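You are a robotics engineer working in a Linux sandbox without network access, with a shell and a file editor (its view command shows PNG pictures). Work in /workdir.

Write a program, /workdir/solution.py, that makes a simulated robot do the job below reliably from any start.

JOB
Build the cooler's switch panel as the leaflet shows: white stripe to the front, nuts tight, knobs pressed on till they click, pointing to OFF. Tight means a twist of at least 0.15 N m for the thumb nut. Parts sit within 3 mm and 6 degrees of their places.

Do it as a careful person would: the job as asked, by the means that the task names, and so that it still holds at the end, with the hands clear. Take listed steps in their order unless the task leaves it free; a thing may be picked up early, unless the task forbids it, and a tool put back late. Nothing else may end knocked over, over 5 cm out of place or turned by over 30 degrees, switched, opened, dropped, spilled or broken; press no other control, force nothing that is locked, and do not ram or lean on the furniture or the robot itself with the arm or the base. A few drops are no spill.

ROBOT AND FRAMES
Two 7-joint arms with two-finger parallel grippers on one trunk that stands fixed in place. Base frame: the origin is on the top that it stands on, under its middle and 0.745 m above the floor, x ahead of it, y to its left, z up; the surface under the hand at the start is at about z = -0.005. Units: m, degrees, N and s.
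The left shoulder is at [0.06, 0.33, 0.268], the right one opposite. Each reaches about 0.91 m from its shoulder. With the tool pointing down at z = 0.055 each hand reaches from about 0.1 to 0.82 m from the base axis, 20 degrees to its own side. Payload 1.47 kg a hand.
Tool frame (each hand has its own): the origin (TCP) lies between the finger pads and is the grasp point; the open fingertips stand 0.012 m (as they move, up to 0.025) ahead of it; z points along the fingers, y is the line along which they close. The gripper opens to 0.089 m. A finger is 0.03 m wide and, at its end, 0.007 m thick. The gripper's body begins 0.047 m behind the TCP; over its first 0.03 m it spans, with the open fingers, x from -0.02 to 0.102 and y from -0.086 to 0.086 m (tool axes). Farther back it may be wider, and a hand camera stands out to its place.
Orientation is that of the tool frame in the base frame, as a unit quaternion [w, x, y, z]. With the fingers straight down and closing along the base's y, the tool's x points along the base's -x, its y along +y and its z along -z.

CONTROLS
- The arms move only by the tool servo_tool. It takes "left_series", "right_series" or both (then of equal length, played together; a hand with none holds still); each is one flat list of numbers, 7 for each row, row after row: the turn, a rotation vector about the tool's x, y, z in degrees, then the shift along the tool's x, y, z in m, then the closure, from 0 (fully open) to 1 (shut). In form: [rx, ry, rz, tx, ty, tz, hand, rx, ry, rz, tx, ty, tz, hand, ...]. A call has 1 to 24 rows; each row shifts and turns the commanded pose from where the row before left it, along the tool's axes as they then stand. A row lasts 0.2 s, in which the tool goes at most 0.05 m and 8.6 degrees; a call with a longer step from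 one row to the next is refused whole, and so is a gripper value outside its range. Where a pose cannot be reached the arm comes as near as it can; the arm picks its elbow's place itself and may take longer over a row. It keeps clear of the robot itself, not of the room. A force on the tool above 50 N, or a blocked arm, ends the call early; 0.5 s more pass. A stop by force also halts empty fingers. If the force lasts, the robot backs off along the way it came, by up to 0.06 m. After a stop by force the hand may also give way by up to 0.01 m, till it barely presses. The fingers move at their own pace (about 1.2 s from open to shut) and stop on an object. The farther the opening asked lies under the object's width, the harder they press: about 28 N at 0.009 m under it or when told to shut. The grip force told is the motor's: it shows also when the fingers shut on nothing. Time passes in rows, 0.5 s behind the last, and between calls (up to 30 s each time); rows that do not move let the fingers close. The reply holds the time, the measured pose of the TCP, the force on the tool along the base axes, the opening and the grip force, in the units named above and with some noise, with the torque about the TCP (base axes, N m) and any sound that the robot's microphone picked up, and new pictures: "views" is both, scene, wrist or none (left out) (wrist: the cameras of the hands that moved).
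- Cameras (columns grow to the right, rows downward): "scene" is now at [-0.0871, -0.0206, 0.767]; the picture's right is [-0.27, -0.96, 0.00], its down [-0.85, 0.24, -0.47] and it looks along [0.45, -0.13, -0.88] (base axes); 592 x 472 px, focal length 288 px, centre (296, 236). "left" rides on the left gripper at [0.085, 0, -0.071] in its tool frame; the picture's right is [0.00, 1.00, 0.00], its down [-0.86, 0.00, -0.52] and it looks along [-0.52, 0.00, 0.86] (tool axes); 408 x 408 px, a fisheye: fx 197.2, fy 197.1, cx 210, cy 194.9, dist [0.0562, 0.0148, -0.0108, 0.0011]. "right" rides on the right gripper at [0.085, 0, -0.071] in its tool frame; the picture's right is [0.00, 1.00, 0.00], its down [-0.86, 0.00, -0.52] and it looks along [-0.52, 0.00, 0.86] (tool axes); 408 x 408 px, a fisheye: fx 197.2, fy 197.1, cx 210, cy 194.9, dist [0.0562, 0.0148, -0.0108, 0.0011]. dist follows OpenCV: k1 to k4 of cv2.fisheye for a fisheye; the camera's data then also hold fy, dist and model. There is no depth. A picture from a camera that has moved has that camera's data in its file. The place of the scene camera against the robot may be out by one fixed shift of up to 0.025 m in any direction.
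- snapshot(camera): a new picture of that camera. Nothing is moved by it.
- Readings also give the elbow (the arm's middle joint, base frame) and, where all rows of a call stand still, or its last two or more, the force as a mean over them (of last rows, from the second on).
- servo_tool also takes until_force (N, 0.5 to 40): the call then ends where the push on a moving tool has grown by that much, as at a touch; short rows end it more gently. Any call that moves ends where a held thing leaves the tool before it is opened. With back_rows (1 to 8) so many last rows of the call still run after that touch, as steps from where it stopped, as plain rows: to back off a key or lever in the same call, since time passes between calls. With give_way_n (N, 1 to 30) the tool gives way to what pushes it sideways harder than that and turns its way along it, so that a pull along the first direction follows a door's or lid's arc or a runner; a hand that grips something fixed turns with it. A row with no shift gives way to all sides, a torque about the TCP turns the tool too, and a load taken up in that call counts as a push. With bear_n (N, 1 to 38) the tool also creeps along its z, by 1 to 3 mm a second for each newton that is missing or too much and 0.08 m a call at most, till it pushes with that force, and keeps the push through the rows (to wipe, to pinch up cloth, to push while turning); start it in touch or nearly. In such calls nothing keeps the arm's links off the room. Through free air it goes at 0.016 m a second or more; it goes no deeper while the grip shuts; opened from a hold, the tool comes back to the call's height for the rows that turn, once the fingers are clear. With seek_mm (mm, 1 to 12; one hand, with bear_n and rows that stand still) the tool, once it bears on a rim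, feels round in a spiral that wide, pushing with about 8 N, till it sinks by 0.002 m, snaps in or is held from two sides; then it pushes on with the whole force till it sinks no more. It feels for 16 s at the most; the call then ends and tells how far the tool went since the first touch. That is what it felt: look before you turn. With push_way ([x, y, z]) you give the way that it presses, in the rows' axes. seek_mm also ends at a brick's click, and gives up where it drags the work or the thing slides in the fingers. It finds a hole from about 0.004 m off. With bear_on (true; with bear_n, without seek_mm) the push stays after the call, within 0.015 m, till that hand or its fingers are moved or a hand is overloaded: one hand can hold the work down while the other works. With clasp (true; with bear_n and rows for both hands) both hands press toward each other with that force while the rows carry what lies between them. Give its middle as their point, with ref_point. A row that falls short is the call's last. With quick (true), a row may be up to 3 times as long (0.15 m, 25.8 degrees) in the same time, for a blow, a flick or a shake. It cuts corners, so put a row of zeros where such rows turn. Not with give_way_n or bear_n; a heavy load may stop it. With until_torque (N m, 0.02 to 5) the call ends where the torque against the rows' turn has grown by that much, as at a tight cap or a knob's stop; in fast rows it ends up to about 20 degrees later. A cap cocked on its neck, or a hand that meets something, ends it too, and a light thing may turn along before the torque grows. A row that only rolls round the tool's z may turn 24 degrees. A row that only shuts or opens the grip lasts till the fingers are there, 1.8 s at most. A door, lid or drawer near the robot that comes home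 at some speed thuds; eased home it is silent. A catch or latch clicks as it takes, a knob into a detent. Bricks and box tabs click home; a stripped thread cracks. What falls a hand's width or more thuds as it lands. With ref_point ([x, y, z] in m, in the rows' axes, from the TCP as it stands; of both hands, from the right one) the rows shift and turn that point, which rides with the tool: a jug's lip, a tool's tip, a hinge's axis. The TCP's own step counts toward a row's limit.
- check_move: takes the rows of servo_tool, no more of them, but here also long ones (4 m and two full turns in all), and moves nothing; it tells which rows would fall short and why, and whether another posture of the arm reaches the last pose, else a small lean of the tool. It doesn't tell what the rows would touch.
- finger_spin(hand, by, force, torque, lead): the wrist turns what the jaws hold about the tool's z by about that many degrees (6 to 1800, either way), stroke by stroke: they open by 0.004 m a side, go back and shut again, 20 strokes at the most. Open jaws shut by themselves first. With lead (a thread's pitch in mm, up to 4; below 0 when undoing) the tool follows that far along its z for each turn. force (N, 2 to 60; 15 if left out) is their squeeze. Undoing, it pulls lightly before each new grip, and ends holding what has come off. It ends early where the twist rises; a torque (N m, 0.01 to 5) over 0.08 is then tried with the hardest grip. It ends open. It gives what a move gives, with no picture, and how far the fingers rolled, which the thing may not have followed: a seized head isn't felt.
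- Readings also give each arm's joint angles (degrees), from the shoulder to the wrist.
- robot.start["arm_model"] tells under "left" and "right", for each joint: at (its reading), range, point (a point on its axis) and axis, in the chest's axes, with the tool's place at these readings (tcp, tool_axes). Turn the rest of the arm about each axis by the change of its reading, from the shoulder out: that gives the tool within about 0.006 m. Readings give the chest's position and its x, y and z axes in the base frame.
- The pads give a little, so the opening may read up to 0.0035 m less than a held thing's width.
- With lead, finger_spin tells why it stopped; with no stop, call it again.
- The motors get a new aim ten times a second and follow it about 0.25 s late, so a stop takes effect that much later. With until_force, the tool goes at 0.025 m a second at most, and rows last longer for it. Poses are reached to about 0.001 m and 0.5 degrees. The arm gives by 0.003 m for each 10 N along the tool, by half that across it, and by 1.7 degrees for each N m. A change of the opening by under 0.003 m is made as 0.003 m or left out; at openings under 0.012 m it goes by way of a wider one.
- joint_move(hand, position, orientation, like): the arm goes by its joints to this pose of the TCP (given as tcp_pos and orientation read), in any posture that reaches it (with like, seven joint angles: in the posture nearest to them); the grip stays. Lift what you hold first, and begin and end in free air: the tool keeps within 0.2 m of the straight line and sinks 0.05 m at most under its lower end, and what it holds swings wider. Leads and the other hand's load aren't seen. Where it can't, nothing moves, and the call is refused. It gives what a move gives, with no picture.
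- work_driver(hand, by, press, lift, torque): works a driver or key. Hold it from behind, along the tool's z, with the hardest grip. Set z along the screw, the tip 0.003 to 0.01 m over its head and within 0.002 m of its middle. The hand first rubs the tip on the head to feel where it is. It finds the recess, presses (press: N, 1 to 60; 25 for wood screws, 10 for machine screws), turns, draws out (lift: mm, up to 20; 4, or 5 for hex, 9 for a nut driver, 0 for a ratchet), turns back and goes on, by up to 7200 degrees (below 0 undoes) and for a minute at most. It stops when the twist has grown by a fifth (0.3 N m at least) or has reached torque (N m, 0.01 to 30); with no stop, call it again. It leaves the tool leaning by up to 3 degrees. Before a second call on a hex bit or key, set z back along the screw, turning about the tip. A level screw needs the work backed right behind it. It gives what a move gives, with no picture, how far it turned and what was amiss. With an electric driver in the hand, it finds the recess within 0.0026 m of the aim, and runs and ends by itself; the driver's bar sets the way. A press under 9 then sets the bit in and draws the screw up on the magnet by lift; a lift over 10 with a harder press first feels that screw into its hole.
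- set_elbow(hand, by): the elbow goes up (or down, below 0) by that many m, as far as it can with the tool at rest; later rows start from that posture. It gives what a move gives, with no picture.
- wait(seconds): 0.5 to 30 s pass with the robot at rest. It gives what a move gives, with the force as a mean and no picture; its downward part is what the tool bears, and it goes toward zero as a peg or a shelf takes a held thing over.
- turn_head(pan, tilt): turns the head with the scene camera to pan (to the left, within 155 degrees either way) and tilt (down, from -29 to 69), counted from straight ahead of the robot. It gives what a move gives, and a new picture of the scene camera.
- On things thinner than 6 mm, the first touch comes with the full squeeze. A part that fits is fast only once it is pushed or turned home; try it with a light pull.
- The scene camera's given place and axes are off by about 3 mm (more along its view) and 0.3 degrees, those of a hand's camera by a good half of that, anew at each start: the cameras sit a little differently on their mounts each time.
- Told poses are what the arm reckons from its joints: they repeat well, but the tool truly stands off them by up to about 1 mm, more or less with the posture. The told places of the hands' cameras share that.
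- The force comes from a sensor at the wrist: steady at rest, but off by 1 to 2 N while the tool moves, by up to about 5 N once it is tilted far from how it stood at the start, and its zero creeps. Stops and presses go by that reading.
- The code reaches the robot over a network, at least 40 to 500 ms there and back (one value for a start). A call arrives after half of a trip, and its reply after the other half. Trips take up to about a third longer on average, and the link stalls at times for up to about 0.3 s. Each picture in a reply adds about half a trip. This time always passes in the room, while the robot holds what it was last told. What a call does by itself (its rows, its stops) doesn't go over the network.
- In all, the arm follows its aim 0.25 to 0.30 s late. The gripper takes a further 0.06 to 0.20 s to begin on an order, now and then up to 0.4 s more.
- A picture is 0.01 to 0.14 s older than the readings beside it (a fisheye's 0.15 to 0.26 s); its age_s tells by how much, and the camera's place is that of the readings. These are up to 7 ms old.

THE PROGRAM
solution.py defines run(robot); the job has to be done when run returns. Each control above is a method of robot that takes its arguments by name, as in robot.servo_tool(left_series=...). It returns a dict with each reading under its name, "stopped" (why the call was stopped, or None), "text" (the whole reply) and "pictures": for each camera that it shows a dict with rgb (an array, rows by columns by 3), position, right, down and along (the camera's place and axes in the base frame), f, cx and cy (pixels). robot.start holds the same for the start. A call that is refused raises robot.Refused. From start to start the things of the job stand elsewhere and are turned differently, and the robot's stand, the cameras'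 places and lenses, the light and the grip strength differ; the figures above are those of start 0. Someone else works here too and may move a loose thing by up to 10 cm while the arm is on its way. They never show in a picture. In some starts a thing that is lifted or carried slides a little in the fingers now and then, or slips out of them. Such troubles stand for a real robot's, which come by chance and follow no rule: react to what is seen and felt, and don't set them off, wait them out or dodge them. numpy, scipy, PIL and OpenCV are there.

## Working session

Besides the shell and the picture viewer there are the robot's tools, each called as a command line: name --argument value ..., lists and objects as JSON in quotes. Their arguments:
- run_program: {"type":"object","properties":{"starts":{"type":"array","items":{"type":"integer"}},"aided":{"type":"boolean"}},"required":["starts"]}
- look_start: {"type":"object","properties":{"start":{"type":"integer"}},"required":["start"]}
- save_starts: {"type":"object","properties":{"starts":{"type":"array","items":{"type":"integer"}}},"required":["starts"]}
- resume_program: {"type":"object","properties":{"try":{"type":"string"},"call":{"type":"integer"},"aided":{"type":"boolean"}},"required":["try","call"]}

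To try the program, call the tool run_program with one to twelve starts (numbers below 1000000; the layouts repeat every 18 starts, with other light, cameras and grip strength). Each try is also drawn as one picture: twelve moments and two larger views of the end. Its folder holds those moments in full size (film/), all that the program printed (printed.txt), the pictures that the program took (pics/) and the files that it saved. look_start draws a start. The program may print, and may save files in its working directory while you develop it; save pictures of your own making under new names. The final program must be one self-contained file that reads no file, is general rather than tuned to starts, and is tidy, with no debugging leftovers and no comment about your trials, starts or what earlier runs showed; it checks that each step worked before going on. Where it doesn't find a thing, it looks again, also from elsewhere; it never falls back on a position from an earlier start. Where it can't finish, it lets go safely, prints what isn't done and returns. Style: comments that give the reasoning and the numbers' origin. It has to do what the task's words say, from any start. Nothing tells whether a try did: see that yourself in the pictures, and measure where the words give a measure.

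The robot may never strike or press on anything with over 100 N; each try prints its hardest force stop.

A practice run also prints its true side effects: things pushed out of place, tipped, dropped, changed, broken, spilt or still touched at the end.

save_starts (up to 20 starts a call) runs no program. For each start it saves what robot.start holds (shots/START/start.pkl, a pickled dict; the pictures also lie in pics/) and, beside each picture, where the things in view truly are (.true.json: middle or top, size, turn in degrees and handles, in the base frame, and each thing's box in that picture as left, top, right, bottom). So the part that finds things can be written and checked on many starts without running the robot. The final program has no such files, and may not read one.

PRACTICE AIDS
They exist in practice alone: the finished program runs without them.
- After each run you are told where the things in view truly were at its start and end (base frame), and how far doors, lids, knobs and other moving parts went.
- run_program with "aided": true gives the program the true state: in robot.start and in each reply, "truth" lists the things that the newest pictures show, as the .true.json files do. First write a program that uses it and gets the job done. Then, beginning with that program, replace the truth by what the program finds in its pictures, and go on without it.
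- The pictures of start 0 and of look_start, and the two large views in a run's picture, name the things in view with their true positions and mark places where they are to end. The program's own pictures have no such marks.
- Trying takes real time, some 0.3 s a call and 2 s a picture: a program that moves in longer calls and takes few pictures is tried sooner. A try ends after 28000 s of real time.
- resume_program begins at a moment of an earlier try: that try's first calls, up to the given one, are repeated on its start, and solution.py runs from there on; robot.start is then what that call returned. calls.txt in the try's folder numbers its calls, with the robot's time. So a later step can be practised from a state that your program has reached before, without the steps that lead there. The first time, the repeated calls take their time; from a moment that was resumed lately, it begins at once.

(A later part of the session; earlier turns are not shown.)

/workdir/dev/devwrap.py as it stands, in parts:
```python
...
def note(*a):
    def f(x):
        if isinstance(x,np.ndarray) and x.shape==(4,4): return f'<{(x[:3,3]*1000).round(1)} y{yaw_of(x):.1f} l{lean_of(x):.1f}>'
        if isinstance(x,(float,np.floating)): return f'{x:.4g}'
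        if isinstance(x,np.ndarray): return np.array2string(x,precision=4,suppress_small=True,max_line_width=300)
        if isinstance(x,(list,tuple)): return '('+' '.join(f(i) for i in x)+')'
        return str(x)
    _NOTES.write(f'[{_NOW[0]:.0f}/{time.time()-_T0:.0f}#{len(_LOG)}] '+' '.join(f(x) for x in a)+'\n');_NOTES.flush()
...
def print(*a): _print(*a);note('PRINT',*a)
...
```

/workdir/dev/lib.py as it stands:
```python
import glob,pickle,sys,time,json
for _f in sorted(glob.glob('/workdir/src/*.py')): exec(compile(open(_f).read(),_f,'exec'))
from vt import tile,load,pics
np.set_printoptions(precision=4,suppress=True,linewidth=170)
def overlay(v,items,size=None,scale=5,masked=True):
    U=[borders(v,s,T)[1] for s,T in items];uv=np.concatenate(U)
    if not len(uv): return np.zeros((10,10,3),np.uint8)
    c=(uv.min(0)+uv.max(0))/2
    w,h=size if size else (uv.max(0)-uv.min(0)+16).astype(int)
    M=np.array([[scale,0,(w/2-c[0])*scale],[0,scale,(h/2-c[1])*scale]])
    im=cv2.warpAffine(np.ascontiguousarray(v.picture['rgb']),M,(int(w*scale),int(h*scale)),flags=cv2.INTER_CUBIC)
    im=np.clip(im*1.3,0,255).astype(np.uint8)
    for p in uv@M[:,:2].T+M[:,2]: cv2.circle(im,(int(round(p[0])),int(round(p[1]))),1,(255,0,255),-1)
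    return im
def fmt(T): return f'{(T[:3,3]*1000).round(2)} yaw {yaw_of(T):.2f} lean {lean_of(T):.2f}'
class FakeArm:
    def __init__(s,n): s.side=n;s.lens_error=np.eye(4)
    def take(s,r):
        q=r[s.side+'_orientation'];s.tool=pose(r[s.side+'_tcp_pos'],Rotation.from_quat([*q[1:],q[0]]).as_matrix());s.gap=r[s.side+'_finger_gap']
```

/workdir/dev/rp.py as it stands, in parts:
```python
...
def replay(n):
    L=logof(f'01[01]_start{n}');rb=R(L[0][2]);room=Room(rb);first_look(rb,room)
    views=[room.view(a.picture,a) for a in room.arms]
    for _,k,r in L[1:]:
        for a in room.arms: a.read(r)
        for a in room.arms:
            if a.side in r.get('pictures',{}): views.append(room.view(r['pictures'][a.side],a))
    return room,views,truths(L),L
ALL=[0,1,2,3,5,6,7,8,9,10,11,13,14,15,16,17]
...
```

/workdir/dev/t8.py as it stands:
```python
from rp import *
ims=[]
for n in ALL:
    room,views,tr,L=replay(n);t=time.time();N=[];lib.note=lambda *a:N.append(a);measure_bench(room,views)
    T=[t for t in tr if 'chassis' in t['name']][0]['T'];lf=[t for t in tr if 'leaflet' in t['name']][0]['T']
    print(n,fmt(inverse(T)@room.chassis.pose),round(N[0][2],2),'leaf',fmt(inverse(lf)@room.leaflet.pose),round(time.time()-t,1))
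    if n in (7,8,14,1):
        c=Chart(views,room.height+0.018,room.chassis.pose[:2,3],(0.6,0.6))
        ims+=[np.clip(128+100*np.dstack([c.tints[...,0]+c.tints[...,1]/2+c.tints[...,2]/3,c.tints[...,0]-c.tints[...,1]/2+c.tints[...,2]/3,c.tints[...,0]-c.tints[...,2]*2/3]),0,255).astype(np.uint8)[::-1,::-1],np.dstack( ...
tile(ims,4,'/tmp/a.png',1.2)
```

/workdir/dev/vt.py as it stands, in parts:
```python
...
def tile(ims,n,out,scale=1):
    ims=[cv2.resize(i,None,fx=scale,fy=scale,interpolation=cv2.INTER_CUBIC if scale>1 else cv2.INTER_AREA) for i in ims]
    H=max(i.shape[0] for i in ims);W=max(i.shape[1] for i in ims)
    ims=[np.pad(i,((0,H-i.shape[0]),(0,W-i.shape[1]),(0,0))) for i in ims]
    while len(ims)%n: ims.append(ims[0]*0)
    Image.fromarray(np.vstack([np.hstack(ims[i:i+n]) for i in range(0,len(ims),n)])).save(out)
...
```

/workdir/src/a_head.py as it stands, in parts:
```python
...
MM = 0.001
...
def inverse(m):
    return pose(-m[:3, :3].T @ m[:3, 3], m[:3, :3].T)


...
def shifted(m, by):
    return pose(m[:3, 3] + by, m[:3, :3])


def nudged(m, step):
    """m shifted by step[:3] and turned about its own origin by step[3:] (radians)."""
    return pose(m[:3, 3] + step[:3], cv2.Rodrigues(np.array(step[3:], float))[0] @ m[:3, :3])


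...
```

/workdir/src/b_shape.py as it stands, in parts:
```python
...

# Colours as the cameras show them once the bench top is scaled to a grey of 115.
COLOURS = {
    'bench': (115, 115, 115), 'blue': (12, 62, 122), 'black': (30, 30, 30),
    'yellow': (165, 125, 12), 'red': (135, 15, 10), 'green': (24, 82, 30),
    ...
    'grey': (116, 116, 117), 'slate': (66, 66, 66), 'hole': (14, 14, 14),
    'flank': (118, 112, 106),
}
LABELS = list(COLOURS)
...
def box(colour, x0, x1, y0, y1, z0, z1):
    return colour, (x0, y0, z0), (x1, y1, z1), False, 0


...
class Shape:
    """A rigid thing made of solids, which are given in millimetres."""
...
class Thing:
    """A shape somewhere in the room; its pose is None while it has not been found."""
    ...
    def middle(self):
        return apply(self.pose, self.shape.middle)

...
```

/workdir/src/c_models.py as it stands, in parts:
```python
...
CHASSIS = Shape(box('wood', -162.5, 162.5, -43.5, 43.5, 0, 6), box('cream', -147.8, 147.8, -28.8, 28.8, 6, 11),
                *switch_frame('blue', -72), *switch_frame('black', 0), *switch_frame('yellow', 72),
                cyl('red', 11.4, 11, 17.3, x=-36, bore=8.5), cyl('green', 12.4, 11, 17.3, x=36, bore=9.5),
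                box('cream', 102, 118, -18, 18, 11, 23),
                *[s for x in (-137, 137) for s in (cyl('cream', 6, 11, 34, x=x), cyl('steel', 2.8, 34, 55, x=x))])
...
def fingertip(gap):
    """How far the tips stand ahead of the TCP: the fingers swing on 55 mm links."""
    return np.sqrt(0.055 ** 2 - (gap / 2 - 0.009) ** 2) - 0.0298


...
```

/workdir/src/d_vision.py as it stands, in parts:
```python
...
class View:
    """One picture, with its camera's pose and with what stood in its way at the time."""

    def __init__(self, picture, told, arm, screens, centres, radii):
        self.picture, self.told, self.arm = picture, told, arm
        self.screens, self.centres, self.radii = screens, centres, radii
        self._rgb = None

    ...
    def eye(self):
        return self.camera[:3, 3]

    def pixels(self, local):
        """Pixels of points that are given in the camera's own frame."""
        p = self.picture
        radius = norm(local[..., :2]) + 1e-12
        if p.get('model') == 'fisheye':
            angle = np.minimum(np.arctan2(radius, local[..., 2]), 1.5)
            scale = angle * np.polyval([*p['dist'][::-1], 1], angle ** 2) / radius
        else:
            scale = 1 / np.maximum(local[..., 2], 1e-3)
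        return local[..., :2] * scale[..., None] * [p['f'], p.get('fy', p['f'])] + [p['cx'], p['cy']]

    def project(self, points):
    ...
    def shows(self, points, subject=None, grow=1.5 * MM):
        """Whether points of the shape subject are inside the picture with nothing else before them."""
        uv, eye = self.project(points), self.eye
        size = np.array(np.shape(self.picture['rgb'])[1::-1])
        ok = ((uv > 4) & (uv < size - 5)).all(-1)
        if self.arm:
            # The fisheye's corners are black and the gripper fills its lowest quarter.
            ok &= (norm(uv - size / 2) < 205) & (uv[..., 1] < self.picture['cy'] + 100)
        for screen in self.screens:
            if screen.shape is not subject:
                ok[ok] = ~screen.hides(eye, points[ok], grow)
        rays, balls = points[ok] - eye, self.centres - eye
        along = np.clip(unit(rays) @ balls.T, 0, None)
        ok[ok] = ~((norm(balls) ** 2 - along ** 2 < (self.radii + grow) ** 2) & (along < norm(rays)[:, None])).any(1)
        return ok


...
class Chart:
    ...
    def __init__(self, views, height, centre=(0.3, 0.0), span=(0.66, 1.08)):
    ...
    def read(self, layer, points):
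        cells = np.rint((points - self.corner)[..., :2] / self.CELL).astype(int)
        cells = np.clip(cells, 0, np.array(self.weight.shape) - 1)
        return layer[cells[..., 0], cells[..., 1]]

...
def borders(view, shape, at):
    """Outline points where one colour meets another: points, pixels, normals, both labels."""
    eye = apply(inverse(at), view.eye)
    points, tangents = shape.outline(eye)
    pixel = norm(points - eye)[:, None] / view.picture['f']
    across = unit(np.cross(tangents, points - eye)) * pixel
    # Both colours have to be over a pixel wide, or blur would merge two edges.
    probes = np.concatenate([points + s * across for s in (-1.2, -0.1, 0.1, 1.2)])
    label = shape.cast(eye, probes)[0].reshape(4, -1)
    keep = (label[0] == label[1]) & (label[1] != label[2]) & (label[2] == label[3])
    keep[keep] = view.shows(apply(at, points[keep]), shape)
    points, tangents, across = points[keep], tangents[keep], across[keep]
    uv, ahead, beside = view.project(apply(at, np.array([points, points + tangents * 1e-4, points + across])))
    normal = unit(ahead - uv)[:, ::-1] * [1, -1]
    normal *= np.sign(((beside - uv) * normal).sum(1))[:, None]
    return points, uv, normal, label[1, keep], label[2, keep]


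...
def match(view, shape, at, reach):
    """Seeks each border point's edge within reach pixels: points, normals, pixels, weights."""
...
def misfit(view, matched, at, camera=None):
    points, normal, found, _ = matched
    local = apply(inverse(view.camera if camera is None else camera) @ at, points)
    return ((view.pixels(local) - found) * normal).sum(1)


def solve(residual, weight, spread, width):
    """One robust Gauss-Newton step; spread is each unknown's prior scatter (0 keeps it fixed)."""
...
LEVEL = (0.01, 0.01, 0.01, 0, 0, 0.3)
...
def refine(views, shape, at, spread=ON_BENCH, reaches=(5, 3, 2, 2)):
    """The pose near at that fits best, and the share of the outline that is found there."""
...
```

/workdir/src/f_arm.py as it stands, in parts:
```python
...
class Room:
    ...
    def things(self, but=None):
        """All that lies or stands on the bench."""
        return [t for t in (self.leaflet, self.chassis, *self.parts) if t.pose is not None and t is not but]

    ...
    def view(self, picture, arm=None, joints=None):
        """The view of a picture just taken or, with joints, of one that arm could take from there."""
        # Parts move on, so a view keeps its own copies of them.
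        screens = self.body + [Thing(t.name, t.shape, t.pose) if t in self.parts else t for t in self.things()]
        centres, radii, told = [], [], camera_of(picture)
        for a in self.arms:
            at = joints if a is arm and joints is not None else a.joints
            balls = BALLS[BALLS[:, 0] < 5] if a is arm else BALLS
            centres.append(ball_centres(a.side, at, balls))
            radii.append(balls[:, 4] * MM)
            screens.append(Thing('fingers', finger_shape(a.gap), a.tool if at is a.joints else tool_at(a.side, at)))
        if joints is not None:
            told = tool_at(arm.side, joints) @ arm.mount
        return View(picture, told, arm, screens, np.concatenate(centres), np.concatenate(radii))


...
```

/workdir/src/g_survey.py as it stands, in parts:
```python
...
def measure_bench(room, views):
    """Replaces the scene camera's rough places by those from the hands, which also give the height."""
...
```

View /tmp/a.png

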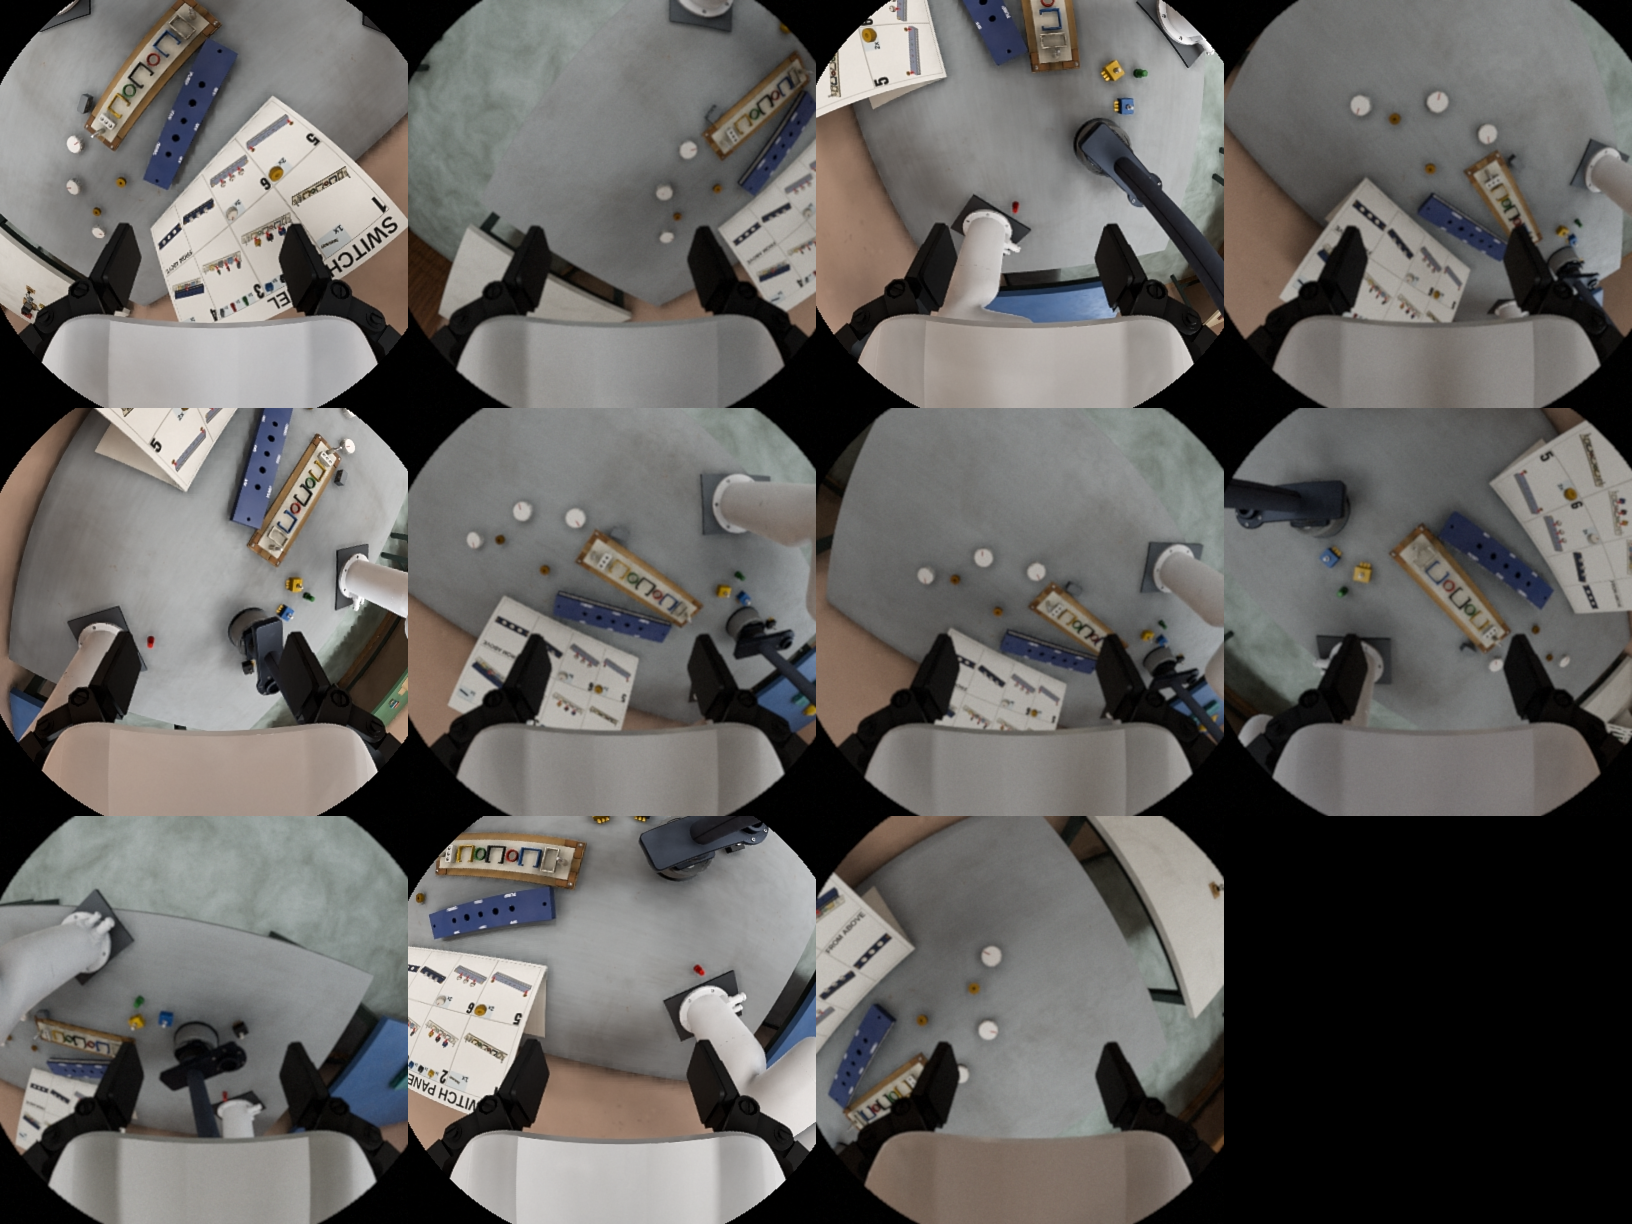

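```bash
cd /workdir && python - <<'EOF'
p='src/d_vision.py';s=open(p).read()
s=s.replace("""    def __init__(self, picture, told, arm, screens, centres, radii):""","""    def __init__(self, picture, told, arm, screens, neighbours, centres, radii):""")
s=s.replace("""        self.screens, self.centres, self.radii = screens, centres, radii
""","""        self.screens, self.neighbours, self.centres, self.radii = screens, neighbours, centres, radii
""")
s=s.replace('''        """Whether points of the shape subject are inside the picture with nothing else before them."""
''','''        """Whether points are in plain view.  Low neighbours count only against points of a shape, the subject."""
''')
s=s.replace("        for screen in self.screens:\n","        for screen in self.screens + (self.neighbours if subject else []):\n")
open(p,'w').write(s)
p='src/f_arm.py';s=open(p).read()
s=s.replace("""        # Parts move on, so a view keeps its own copies of them.
        screens = self.body + [Thing(t.name, t.shape, t.pose) if t in self.parts else t for t in self.things()]
""","""        screens = self.body + [t for t in self.things() if t is self.leaflet]
        neighbours = [Thing(t.name, t.shape, t.pose) for t in self.things(but=self.leaflet)]
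""")
s=s.replace("View(picture, told, arm, screens, np","View(picture, told, arm, screens, neighbours, np")
open(p,'w').write(s)
EOF
cd dev; python t8.py
```

```text
0 [ 0.22  0.09 -3.78] yaw 0.34 lean 0.00 0.82 leaf [ -0.91 -92.61  -3.78] yaw 0.26 lean 30.00 1.2
1 [ 0.41  0.46 -4.16] yaw -0.04 lean 0.00 0.84 leaf [  3.54 -86.77  -4.16] yaw -0.40 lean 30.00 1.0
2 [ 2.56  0.05 -2.53] yaw -0.17 lean 0.00 0.57 leaf [ -7.08 -89.97  -2.53] yaw 0.23 lean 30.00 1.1
3 [ 0.44 -1.33 -5.05] yaw -0.10 lean 0.00 0.66 leaf [  6.94 -92.13  -5.05] yaw 0.07 lean 30.00 1.1
5 [-0.39  0.09 -3.67] yaw 0.19 lean 0.00 0.74 leaf [ -4.78 -93.59  -3.67] yaw -0.91 lean 30.00 1.3
6 [ 2.41 -0.52 -0.04] yaw 0.27 lean 0.00 0.87 leaf [  5.99 -93.    -0.04] yaw 1.22 lean 30.00 1.0
7 [-0.51 -1.17 -2.44] yaw 0.40 lean 0.00 0.72 leaf [ -2.88 -93.92  -2.44] yaw -0.38 lean 30.00 1.2
8 [-0.28  1.04 -1.59] yaw 0.13 lean 0.00 0.67 leaf [ -2.23 -93.24  -1.59] yaw -1.65 lean 30.00 1.3
9 [ 3.76 -1.41  1.57] yaw 0.29 lean 0.00 0.7 leaf [  5.83 -94.29   1.57] yaw 2.98 lean 30.00 1.1
10 [0.92 0.77 1.52] yaw -0.06 lean 0.00 0.71 leaf [  8.31 -92.19   1.52] yaw 2.04 lean 30.00 1.0
11 [ 0.16  0.92 -3.1 ] yaw -0.10 lean 0.00 0.81 leaf [ -4.39 -89.92  -3.1 ] yaw -0.05 lean 30.00 1.1
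13 [-0.77 -0.01 -1.91] yaw 0.26 lean 0.00 0.86 leaf [ -4.22 -90.19  -1.91] yaw 0.11 lean 30.00 1.0
14 [ 0.43  0.   -5.4 ] yaw -0.18 lean 0.00 0.53 leaf [  7.67 -88.96  -5.4 ] yaw -0.21 lean 30.00 1.2
15 [ 1.18 -0.35 -3.72] yaw 0.26 lean 0.00 0.69 leaf [  9.44 -88.04  -3.72] yaw -0.53 lean 30.00 1.0
16 [ 2.04 -0.56  2.82] yaw -0.05 lean 0.00 0.71 leaf [  7.57 -94.59   2.82] yaw 1.69 lean 30.00 1.1
17 [-1.32  0.43 -2.47] yaw 0.51 lean 0.00 0.55 leaf [ -5.65 -85.71  -2.47] yaw -0.88 lean 30.00 1.1
```

View /tmp/a.png

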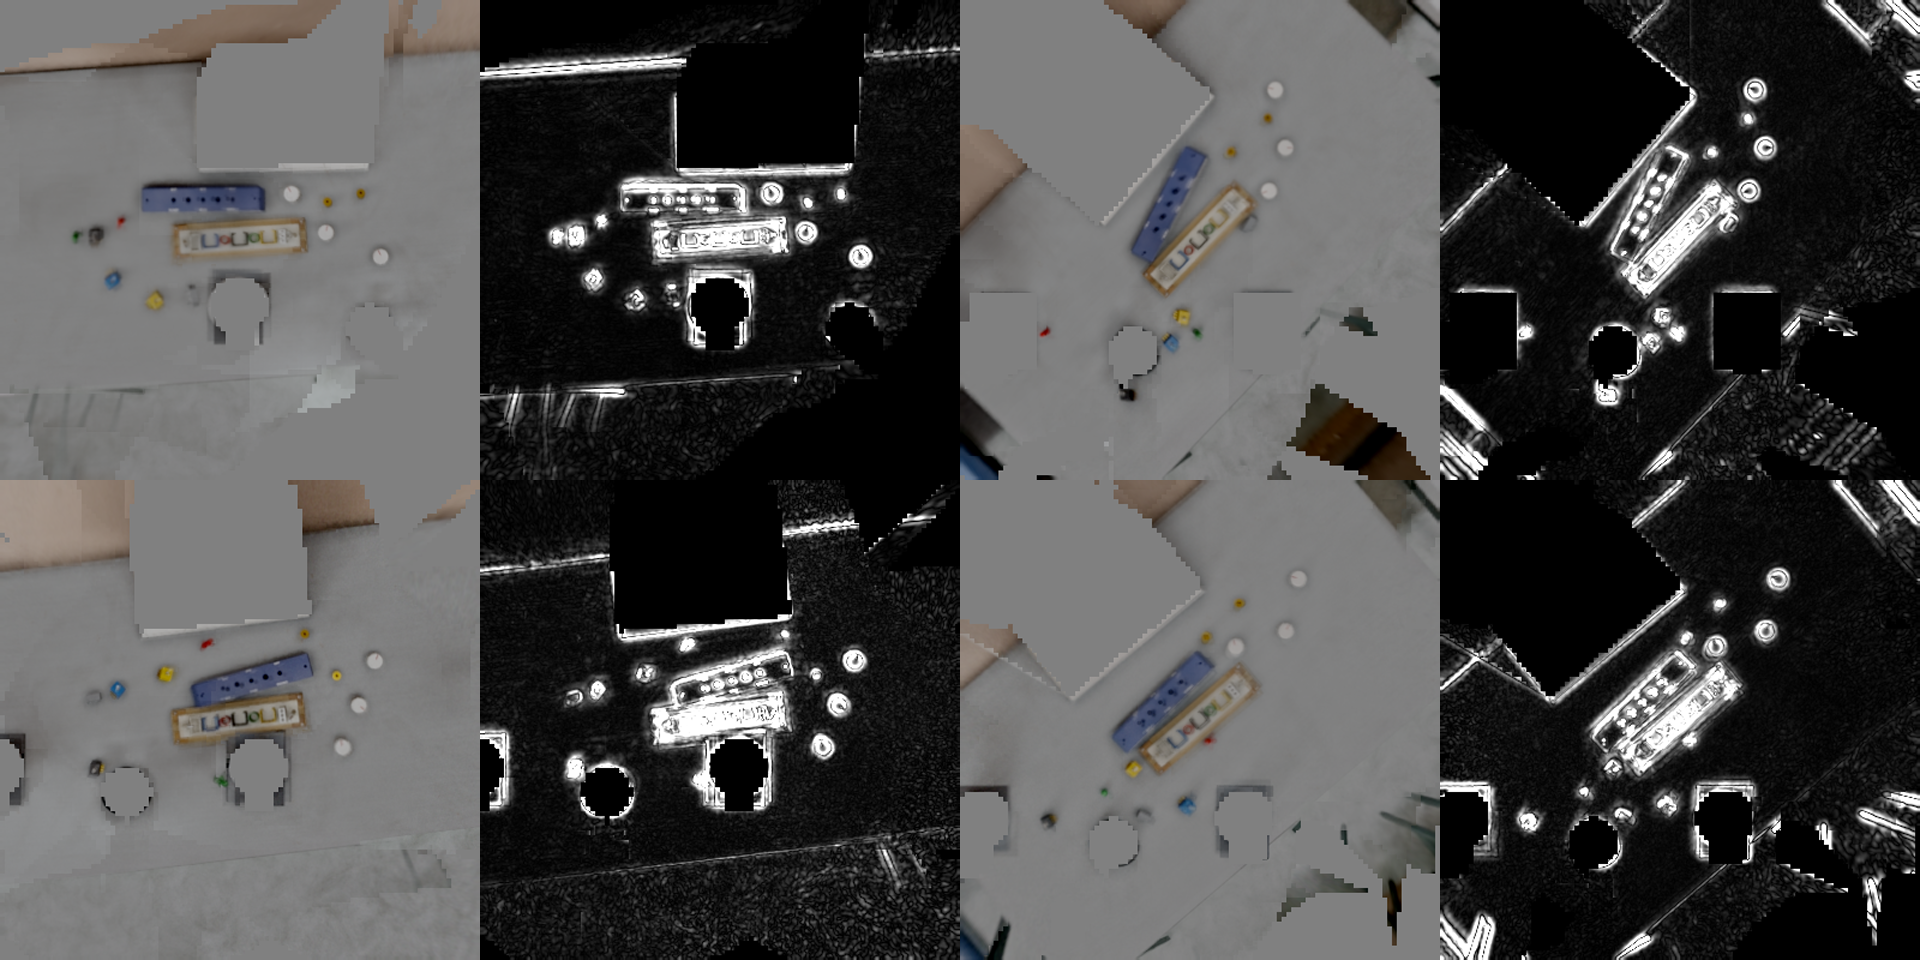

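```bash
cd /workdir && cat >> src/d_vision.py <<'EOF'


def calibrate(views, arms, thing):
    """Finds how each hand camera really sits on its mount, from views of a thing from all sides."""
    # The told scatter of the cameras, weighed against edges whose errors go together in runs.
    scatter = np.tile([1.5 * MM] * 3 + [np.radians(0.2)] * 3, len(arms)) / 1.5
    errors = np.zeros(len(scatter))
    for reach in (4, 3, 2, 2, 1.5):
        matched = [match(v, thing.shape, thing.pose, reach) for v in views]

        def residual(x):
            lens = {arm: nudged(np.eye(4), e) for arm, e in zip(arms, (errors + x[6:]).reshape(-1, 6))}
            edges = [misfit(v, m, nudged(thing.pose, x[:6]), v.told @ lens[v.arm]) for v, m in zip(views, matched)]
            return np.concatenate([*edges, (errors + x[6:]) / scatter / 100])

        weight = np.concatenate([m[3] for m in matched] + [np.full(len(errors), 100.0 ** 2)])
        x = solve(residual, weight, [*LEVEL, *np.ones(len(errors))], reach / 2)
        thing.pose, errors = nudged(thing.pose, x[:6]), errors + x[6:]
        for arm, e in zip(arms, errors.reshape(-1, 6)):
            arm.lens_error = nudged(np.eye(4), e)
    note('lens', errors.reshape(-1, 6) * ([1000] * 3 + [57.3] * 3), thing.pose)  #D
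EOF
cd dev && cat > t8.py <<'EOF'
from rp import *
for n in ALL:
    room,views,tr,L=replay(n);N=[];lib.note=lambda *a:N.append(a);measure_bench(room,views);t=time.time();calibrate(views,room.arms,room.chassis)
    T=[t for t in tr if 'chassis' in t['name']][0]['T']
    print(n,fmt(inverse(T)@room.chassis.pose),round(N[0][2],2),round(refine(views,CHASSIS,room.chassis.pose,reaches=(2,))[1],2),N[1][1].round(1).ravel(),round(time.time()-t,1))
EOF
python t8.py
```

```text
0 [ 0.38 -0.08 -1.44] yaw 0.35 lean 0.00 0.82 0.93 [ 0.9  1.3 -1.3  0.   0.1 -0.2  1.   0.6 -0.4 -0.1  0.1 -0.1] 1.4
1 [-0.37  0.24 -2.31] yaw -0.15 lean 0.00 0.84 0.88 [ 0.1  1.2  0.1 -0.  -0.1 -0.   1.1 -0.7 -0.3  0.1  0.1  0.1] 1.1
2 [ 0.24 -0.51 -0.97] yaw -0.26 lean 0.00 0.57 0.91 [-1.2  0.5  2.6 -0.2  0.1 -0.2  2.4  1.1 -3.7  0.1  0.   0.3] 1.3
3 [ 0.27 -0.15 -2.97] yaw -0.04 lean 0.00 0.66 0.87 [-0.3  0.5 -0.4 -0.   0.1 -0.1  3.   1.3 -3.2  0.  -0.1 -0.1] 1.3
5 [0.14 0.27 0.3 ] yaw 0.07 lean 0.00 0.74 0.9 [ 0.7  1.6  2.  -0.1  0.  -0.1  0.9  1.9 -3.5 -0.1 -0.1  0.2] 1.6
6 [ 1.86 -0.75 -0.41] yaw 0.21 lean 0.00 0.87 0.92 [ 0.7  0.8  0.6  0.1  0.1 -0.   1.3  0.   0.2 -0.1  0.  -0.2] 1.3
7 [-0.8  -0.74 -1.89] yaw 0.20 lean 0.00 0.72 0.89 [-0.2  1.9  0.5 -0.1 -0.1 -0.2  0.7  1.3 -1.8  0.1 -0.1 -0.1] 1.6
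8 [-0.03  0.98 -1.58] yaw -0.08 lean 0.00 0.67 0.87 [ 0.7  2.4  0.6 -0.   0.2 -0.3  1.1 -0.9 -1.2  0.   0.  -0. ] 1.6
9 [ 0.57 -0.28  0.58] yaw 0.30 lean 0.00 0.7 0.89 [-0.6  2.4  3.6  0.1  0.2 -0.   1.1  2.1 -1.9 -0.2  0.1  0. ] 1.3
10 [ 0.67  0.73 -1.42] yaw -0.23 lean 0.00 0.71 0.9 [ 1.4 -0.6 -0.5  0.1  0.1  0.1  0.1  1.3 -0.1  0.  -0.   0. ] 1.2
11 [ 0.37  0.27 -4.77] yaw -0.08 lean 0.00 0.81 0.88 [-1.4  0.1 -0.   0.1  0.   0.   1.4 -0.7  2.6  0.1 -0.1 -0.1] 1.2
13 [ 0.03 -0.28 -1.07] yaw 0.29 lean 0.00 0.86 0.87 [-1.2  0.6  0.2  0.1 -0.   0.1  1.5  0.9  0.5 -0.  -0.1 -0. ] 1.1
14 [-0.23 -0.1  -1.81] yaw -0.30 lean 0.00 0.53 0.87 [ 0.2  0.1  2.5 -0.2  0.2 -0.1  2.   3.2 -1.  -0.   0.1 -0.2] 1.5
15 [0.39 0.02 0.97] yaw 0.12 lean 0.00 0.69 0.87 [-0.3  1.4 -2.7 -0.1 -0.1 -0.   1.9  0.7  1.7 -0.   0.   0.1] 1.3
16 [ 0.11 -0.16 -0.51] yaw -0.29 lean 0.00 0.71 0.92 [ 1.  -1.   1.4  0.2  0.1  0.2  0.4  0.  -1.7  0.1  0.  -0.2] 1.3
17 [ 0.33 -0.58 -1.97] yaw 0.51 lean 0.00 0.55 0.86 [-0.4  1.1  0.5 -0.2  0.1 -0.1  2.6 -0.5 -1.5 -0.2  0.1 -0.2] 1.4
```

```bash
cd /workdir && python - <<'EOF'
p='src/d_vision.py';s=open(p).read()
s=s.replace("""        return local[..., :2] * scale[..., None] * [p['f'], p.get('fy', p['f'])] + [p['cx'], p['cy']]
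""","""        # The told centre counts from the first pixel's corner, OpenCV from its middle.
        return local[..., :2] * scale[..., None] * [p['f'], p.get('fy', p['f'])] + [p['cx'] - 0.5, p['cy'] - 0.5]
""")
open(p,'w').write(s)
EOF
cd dev && cat > t9.py <<'EOF'
from rp import *
ims=[]
for n in (6,10):
    room,views,tr,L=replay(n);measure_bench(room,views);calibrate(views,room.arms,room.chassis)
    for a in room.arms[:1]:
        V=[v for v in views if v.arm is a];v=V[0];v.picture=dict(v.picture,rgb=np.clip(255*(np.mean([v.picture['rgb'] for v in V],0)/255)**0.6/1.3,0,255).astype(np.uint8))
        v.screens=[];v.neighbours=[]
        g=44.5;tip=fingertip(0.089)*1000
        S=Shape(*[box('hole',-15,15,s*g,s*(g+7),tip-38,tip) for s in (1,-1)])
        ims.append(overlay(v,[(S,v.told@inverse(a.mount))],size=(260,110),scale=6))
tile(ims,1,'/tmp/a.png')
EOF
python t9.py
```

```text
(no output)
```

View /tmp/a.png

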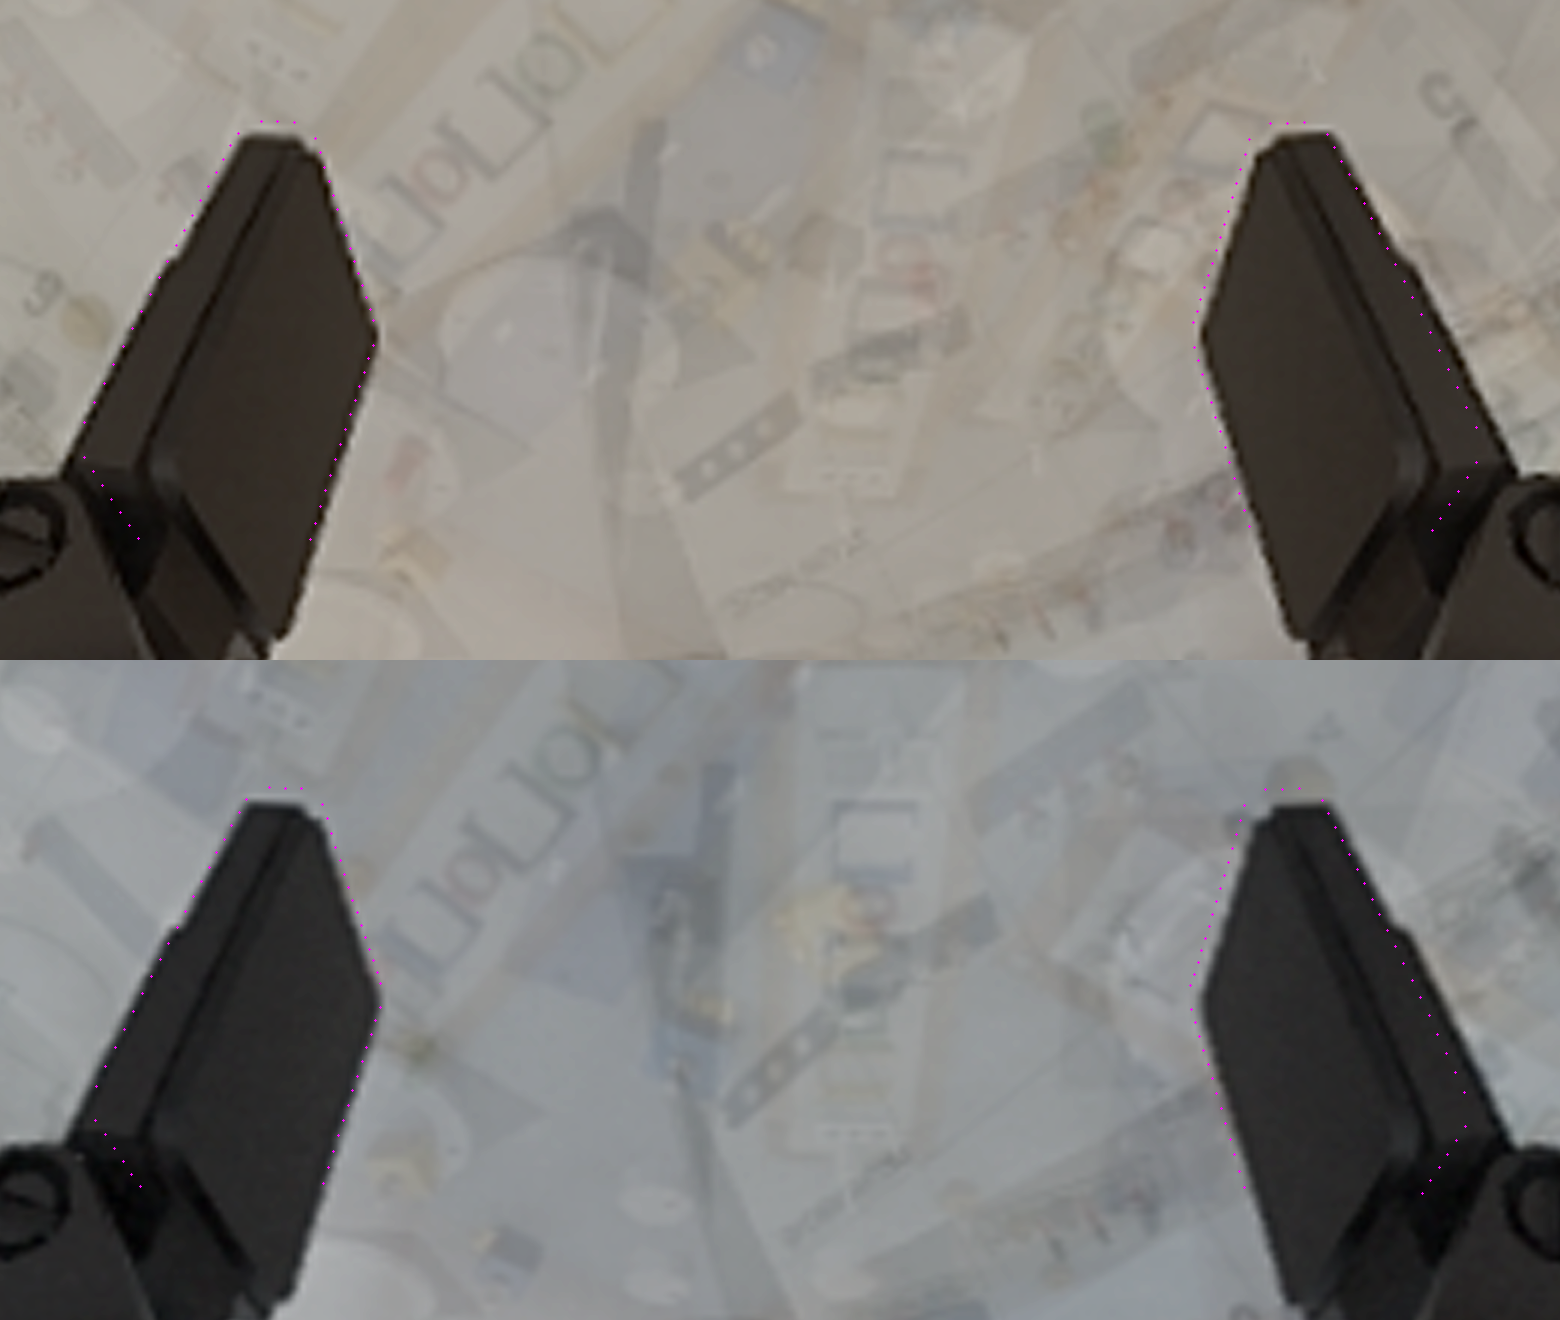

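```bash
cd /workdir && python - <<'EOF'
p='src/b_shape.py';s=open(p).read()
s=s.replace("""    'flank': (118, 112, 106),
}""","""    'flank': (118, 112, 106), 'any': (115, 115, 115),
}""")
s=s.replace("""# Colours as the cameras show them once the bench top is scaled to a grey of 115.
""","""# Colours as the cameras show them once the bench top is scaled to a grey of 115.
# A solid of 'any' colour only takes up room: its outline is not looked for.
""")
open(p,'w').write(s)
p='src/d_vision.py';s=open(p).read()
s=s.replace("""    keep[keep] = view.shows(""","""    keep &= (label != LABELS.index('any')).all(0)
    keep[keep] = view.shows(""")
s=s.replace("def __init__(self, picture, told, arm, screens, neighbours, centres, radii):","def __init__(self, picture, told, arm, screens=(), neighbours=(), centres=np.zeros((0, 3)), radii=np.zeros(0)):")
s=s.replace("for screen in self.screens + (self.neighbours if subject else []):","for screen in (*self.screens, *(self.neighbours if subject else ())):")
open(p,'w').write(s)
EOF
cd dev && cat > t9.py <<'EOF'
from rp import *
from scipy.optimize import least_squares
D=[]
def pads(a,t,b,t2,o,g=44.5):
    return Shape(*[x for s in (1,-1) for x in (box('hole',-a,a,s*g,s*(g+2),-30,t),box('hole',-b,b,s*(g+2),s*(g+o),-30,t2),box('any',0,20,s*(g+1),s*(g+12),-30,0),box('any',-20,20,s*(g-3),s*(g+12),-40,-28))])
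th=np.array([14,11.5,14.3,12,7.3])
for n in ALL:
    room,views,tr,L=replay(n);measure_bench(room,views);calibrate(views,room.arms,room.chassis)
    for a in room.arms:
        V=[v for v in views if v.arm is a];D.append(View(dict(a.picture,rgb=np.mean([v.picture['rgb'] for v in V],0)),a.mount,a))
print('mean lens from far views',np.mean([v.arm.lens_error[:3,3] for v in D],0)*1000,np.degrees(np.mean([cv2.Rodrigues(v.arm.lens_error[:3,:3])[0].ravel() for v in D],0)))
at=[np.eye(4)]*len(D)
for it in range(3):
    S=pads(*th);res=[refine([v],S,T,(0.01,0.01,0.01,0,0,0)) for v,T in zip(D,at)];at=[r[0] for r in res];M=[match(v,S,T,2) for v,T in zip(D,at)]
    def f(x):
        out=[];t=th+x[:5]
        for v,m,T,d in zip(D,M,at,x[5:].reshape(-1,3)):
            P=m[0]*1000;Q=P.copy();pad=(abs(P[:,1])<46.4)
            e=pad&(abs(abs(P[:,0])-th[0])<1e-3);Q[e,0]=np.sign(P[e,0])*t[0]
            Q[pad&(abs(P[:,2]-th[1])<1e-3),2]=t[1]
            e=~pad&(abs(abs(P[:,0])-th[2])<1e-3);Q[e,0]=np.sign(P[e,0])*t[2]
            Q[~pad&(abs(P[:,2]-th[3])<1e-3),2]=t[3]
            e=abs(abs(P[:,1])-44.5-th[4])<1e-3;Q[e,1]=np.sign(P[e,1])*(44.5+t[4])
            out.append(misfit(v,(Q/1000,*m[1:]),shifted(T,d/1000))*m[3])
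        return np.concatenate(out+[[(t[3]-12.2)*10]])
    r=least_squares(f,np.zeros(5+3*len(D)),loss='soft_l1',f_scale=0.3);th=th+r.x[:5];at=[shifted(T,d/1000) for T,d in zip(at,r.x[5:].reshape(-1,3))]
    off=np.array([v.eye-T[:3,3]-v.told[:3,3] for v,T in zip(D,at)])*1000
    print(th,r.fun.std(),len(r.fun)/32,np.mean([q for _,q in res]),'cam offset in tool frame mean',off.mean(0),'sd',off.std(0))
EOF
python t9.py
```

```text
mean lens from far views [ 0.296   0.4228 -0.3333] [ 0.0702 -0.0569 -0.0517]
[13.9106 10.0776 13.5826 12.2     8.8974] 0.170711552502406 64.25 0.9456719981650743 cam offset in tool frame mean [ 0.5359 -0.2219 -1.5369] sd [1.4302 1.1182 2.0327]
[27.4216 10.7578  0.814  12.2     8.3473] 0.16461094062301157 63.03125 0.9995039682539683 cam offset in tool frame mean [-12.9838  -0.225   -0.6542] sd [1.4234 1.119  2.0297]
[27.3316 11.8466 -8.6539 12.2     6.8191] 0.38219770360779365 102.59375 0.5654619462498749 cam offset in tool frame mean [-12.8874  -0.2265   0.2832] sd [1.4369 1.1203 2.0313]
```

```bash
cd /workdir/dev && python - <<'EOF'
s=open('t9.py').read()
s=s.replace("return np.concatenate(out+[[(t[3]-12.2)*10]])","mo=np.mean([v.eye-T[:3,3]-v.told[:3,3] for v,T in zip(D,at)],0)*1000-x[5:].reshape(-1,3).mean(0)\n        return np.concatenate(out+[[(t[3]-t[1]-0.8)*10]*30,[mo[0]*10]*30]),")
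s=s.replace("*30]),","*30])")
open('t9.py','w').write(s)
EOF
python t9.py
```

```text
mean lens from far views [ 0.296   0.4228 -0.3333] [ 0.0702 -0.0569 -0.0517]
[13.4303 43.2918 14.1905 44.0918  8.5145] 0.1698209674325201 66.09375 0.9456719981650743 cam offset in tool frame mean [ 0.002  -0.2257 31.683 ] sd [1.4418 1.1194 2.0346]
[14.3044 45.3031 14.2274 46.1033  8.7391] 0.5216670386836392 102.28125 0.8199027020571911 cam offset in tool frame mean [ 0.0196 -0.2379 33.7366] sd [1.3457 1.117  2.0152]
[14.3336 45.3822 14.2262 46.1824  8.7596] 0.5153890443689276 105.78125 0.8433614480260945 cam offset in tool frame mean [ 0.0179 -0.2387 33.825 ] sd [1.3457 1.1154 2.0165]
```

```bash
cd /workdir/dev && sed -i 's/\[mo\[0\]\*10\]\*30\])/[mo[0]*10,mo[2]*10]*30])/; s/\[(t\[3\]-t\[1\]-0.8)\*10\]\*30/[(t[2]-t[0]-0.5)*10]*30/' t9.py && python t9.py
```

```text
mean lens from far views [ 0.296   0.4228 -0.3333] [ 0.0702 -0.0569 -0.0517]
[14.339  11.5652 14.839  11.6738  7.5846] 0.26602196435788533 67.03125 0.9456719981650743 cam offset in tool frame mean [ 0.0195 -0.2214  0.    ] sd [1.4158 1.1171 2.0254]
[14.3316 11.5552 14.8316 11.6832  7.5856] 0.24188353850390412 66.6875 0.9840948200181765 cam offset in tool frame mean [ 0.0183 -0.2226 -0.    ] sd [1.4201 1.1182 2.0217]
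[14.3303 11.5552 14.8302 11.6871  7.5899] 0.24245312662972343 66.71875 0.9840948200181765 cam offset in tool frame mean [ 0.0183 -0.2228 -0.    ] sd [1.4194 1.118  2.0226]
```

```bash
cd /workdir/dev && python - <<'EOF'
s=open('t9.py').read()
s=s.replace("th=np.array([14,11.5,14.3,12,7.3])","th=np.array([14,11.5,14.3,12,7.3,44.5])").replace("x[:5]","x[:6]").replace("x[5:]","x[6:]").replace("5+3*len","6+3*len")
s=s.replace("pad=(abs(P[:,1])<46.4)","pad=(abs(P[:,1])<th[5]+1.9)").replace("abs(abs(P[:,1])-44.5-th[4])<1e-3;Q[e,1]=np.sign(P[e,1])*(44.5+t[4])","abs(abs(P[:,1])-th[5]-th[4])<1e-3;Q[e,1]=np.sign(P[e,1])*(th[5]+t[4]);Q[:,1]+=np.sign(P[:,1])*x[5]")
s=s.replace("[(t[2]-t[0]-0.5)*10]*30","[(t[3]-t[1]-0.8)*10]*30")
open('t9.py','w').write(s)
EOF
python t9.py
```

```text
mean lens from far views [ 0.296   0.4228 -0.3333] [ 0.0702 -0.0569 -0.0517]
[13.8226 11.1021 14.6224 11.9021  8.0099 44.2209] 0.1674308364769552 67.03125 0.9456719981650743 cam offset in tool frame mean [ 0.     -0.2222  0.    ] sd [1.4169 1.1138 2.0174]
[13.7913 11.0844 14.6346 11.8844  8.0088 44.2092] 0.1691410815868163 66.9375 0.9993909477077147 cam offset in tool frame mean [-0.     -0.2258 -0.    ] sd [1.4128 1.1152 2.0169]
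[13.779  11.0755 14.642  11.8756  8.0121 44.2039] 0.1688141498917841 66.96875 0.9993983106675159 cam offset in tool frame mean [-0.     -0.2258 -0.    ] sd [1.4129 1.1157 2.0168]
```

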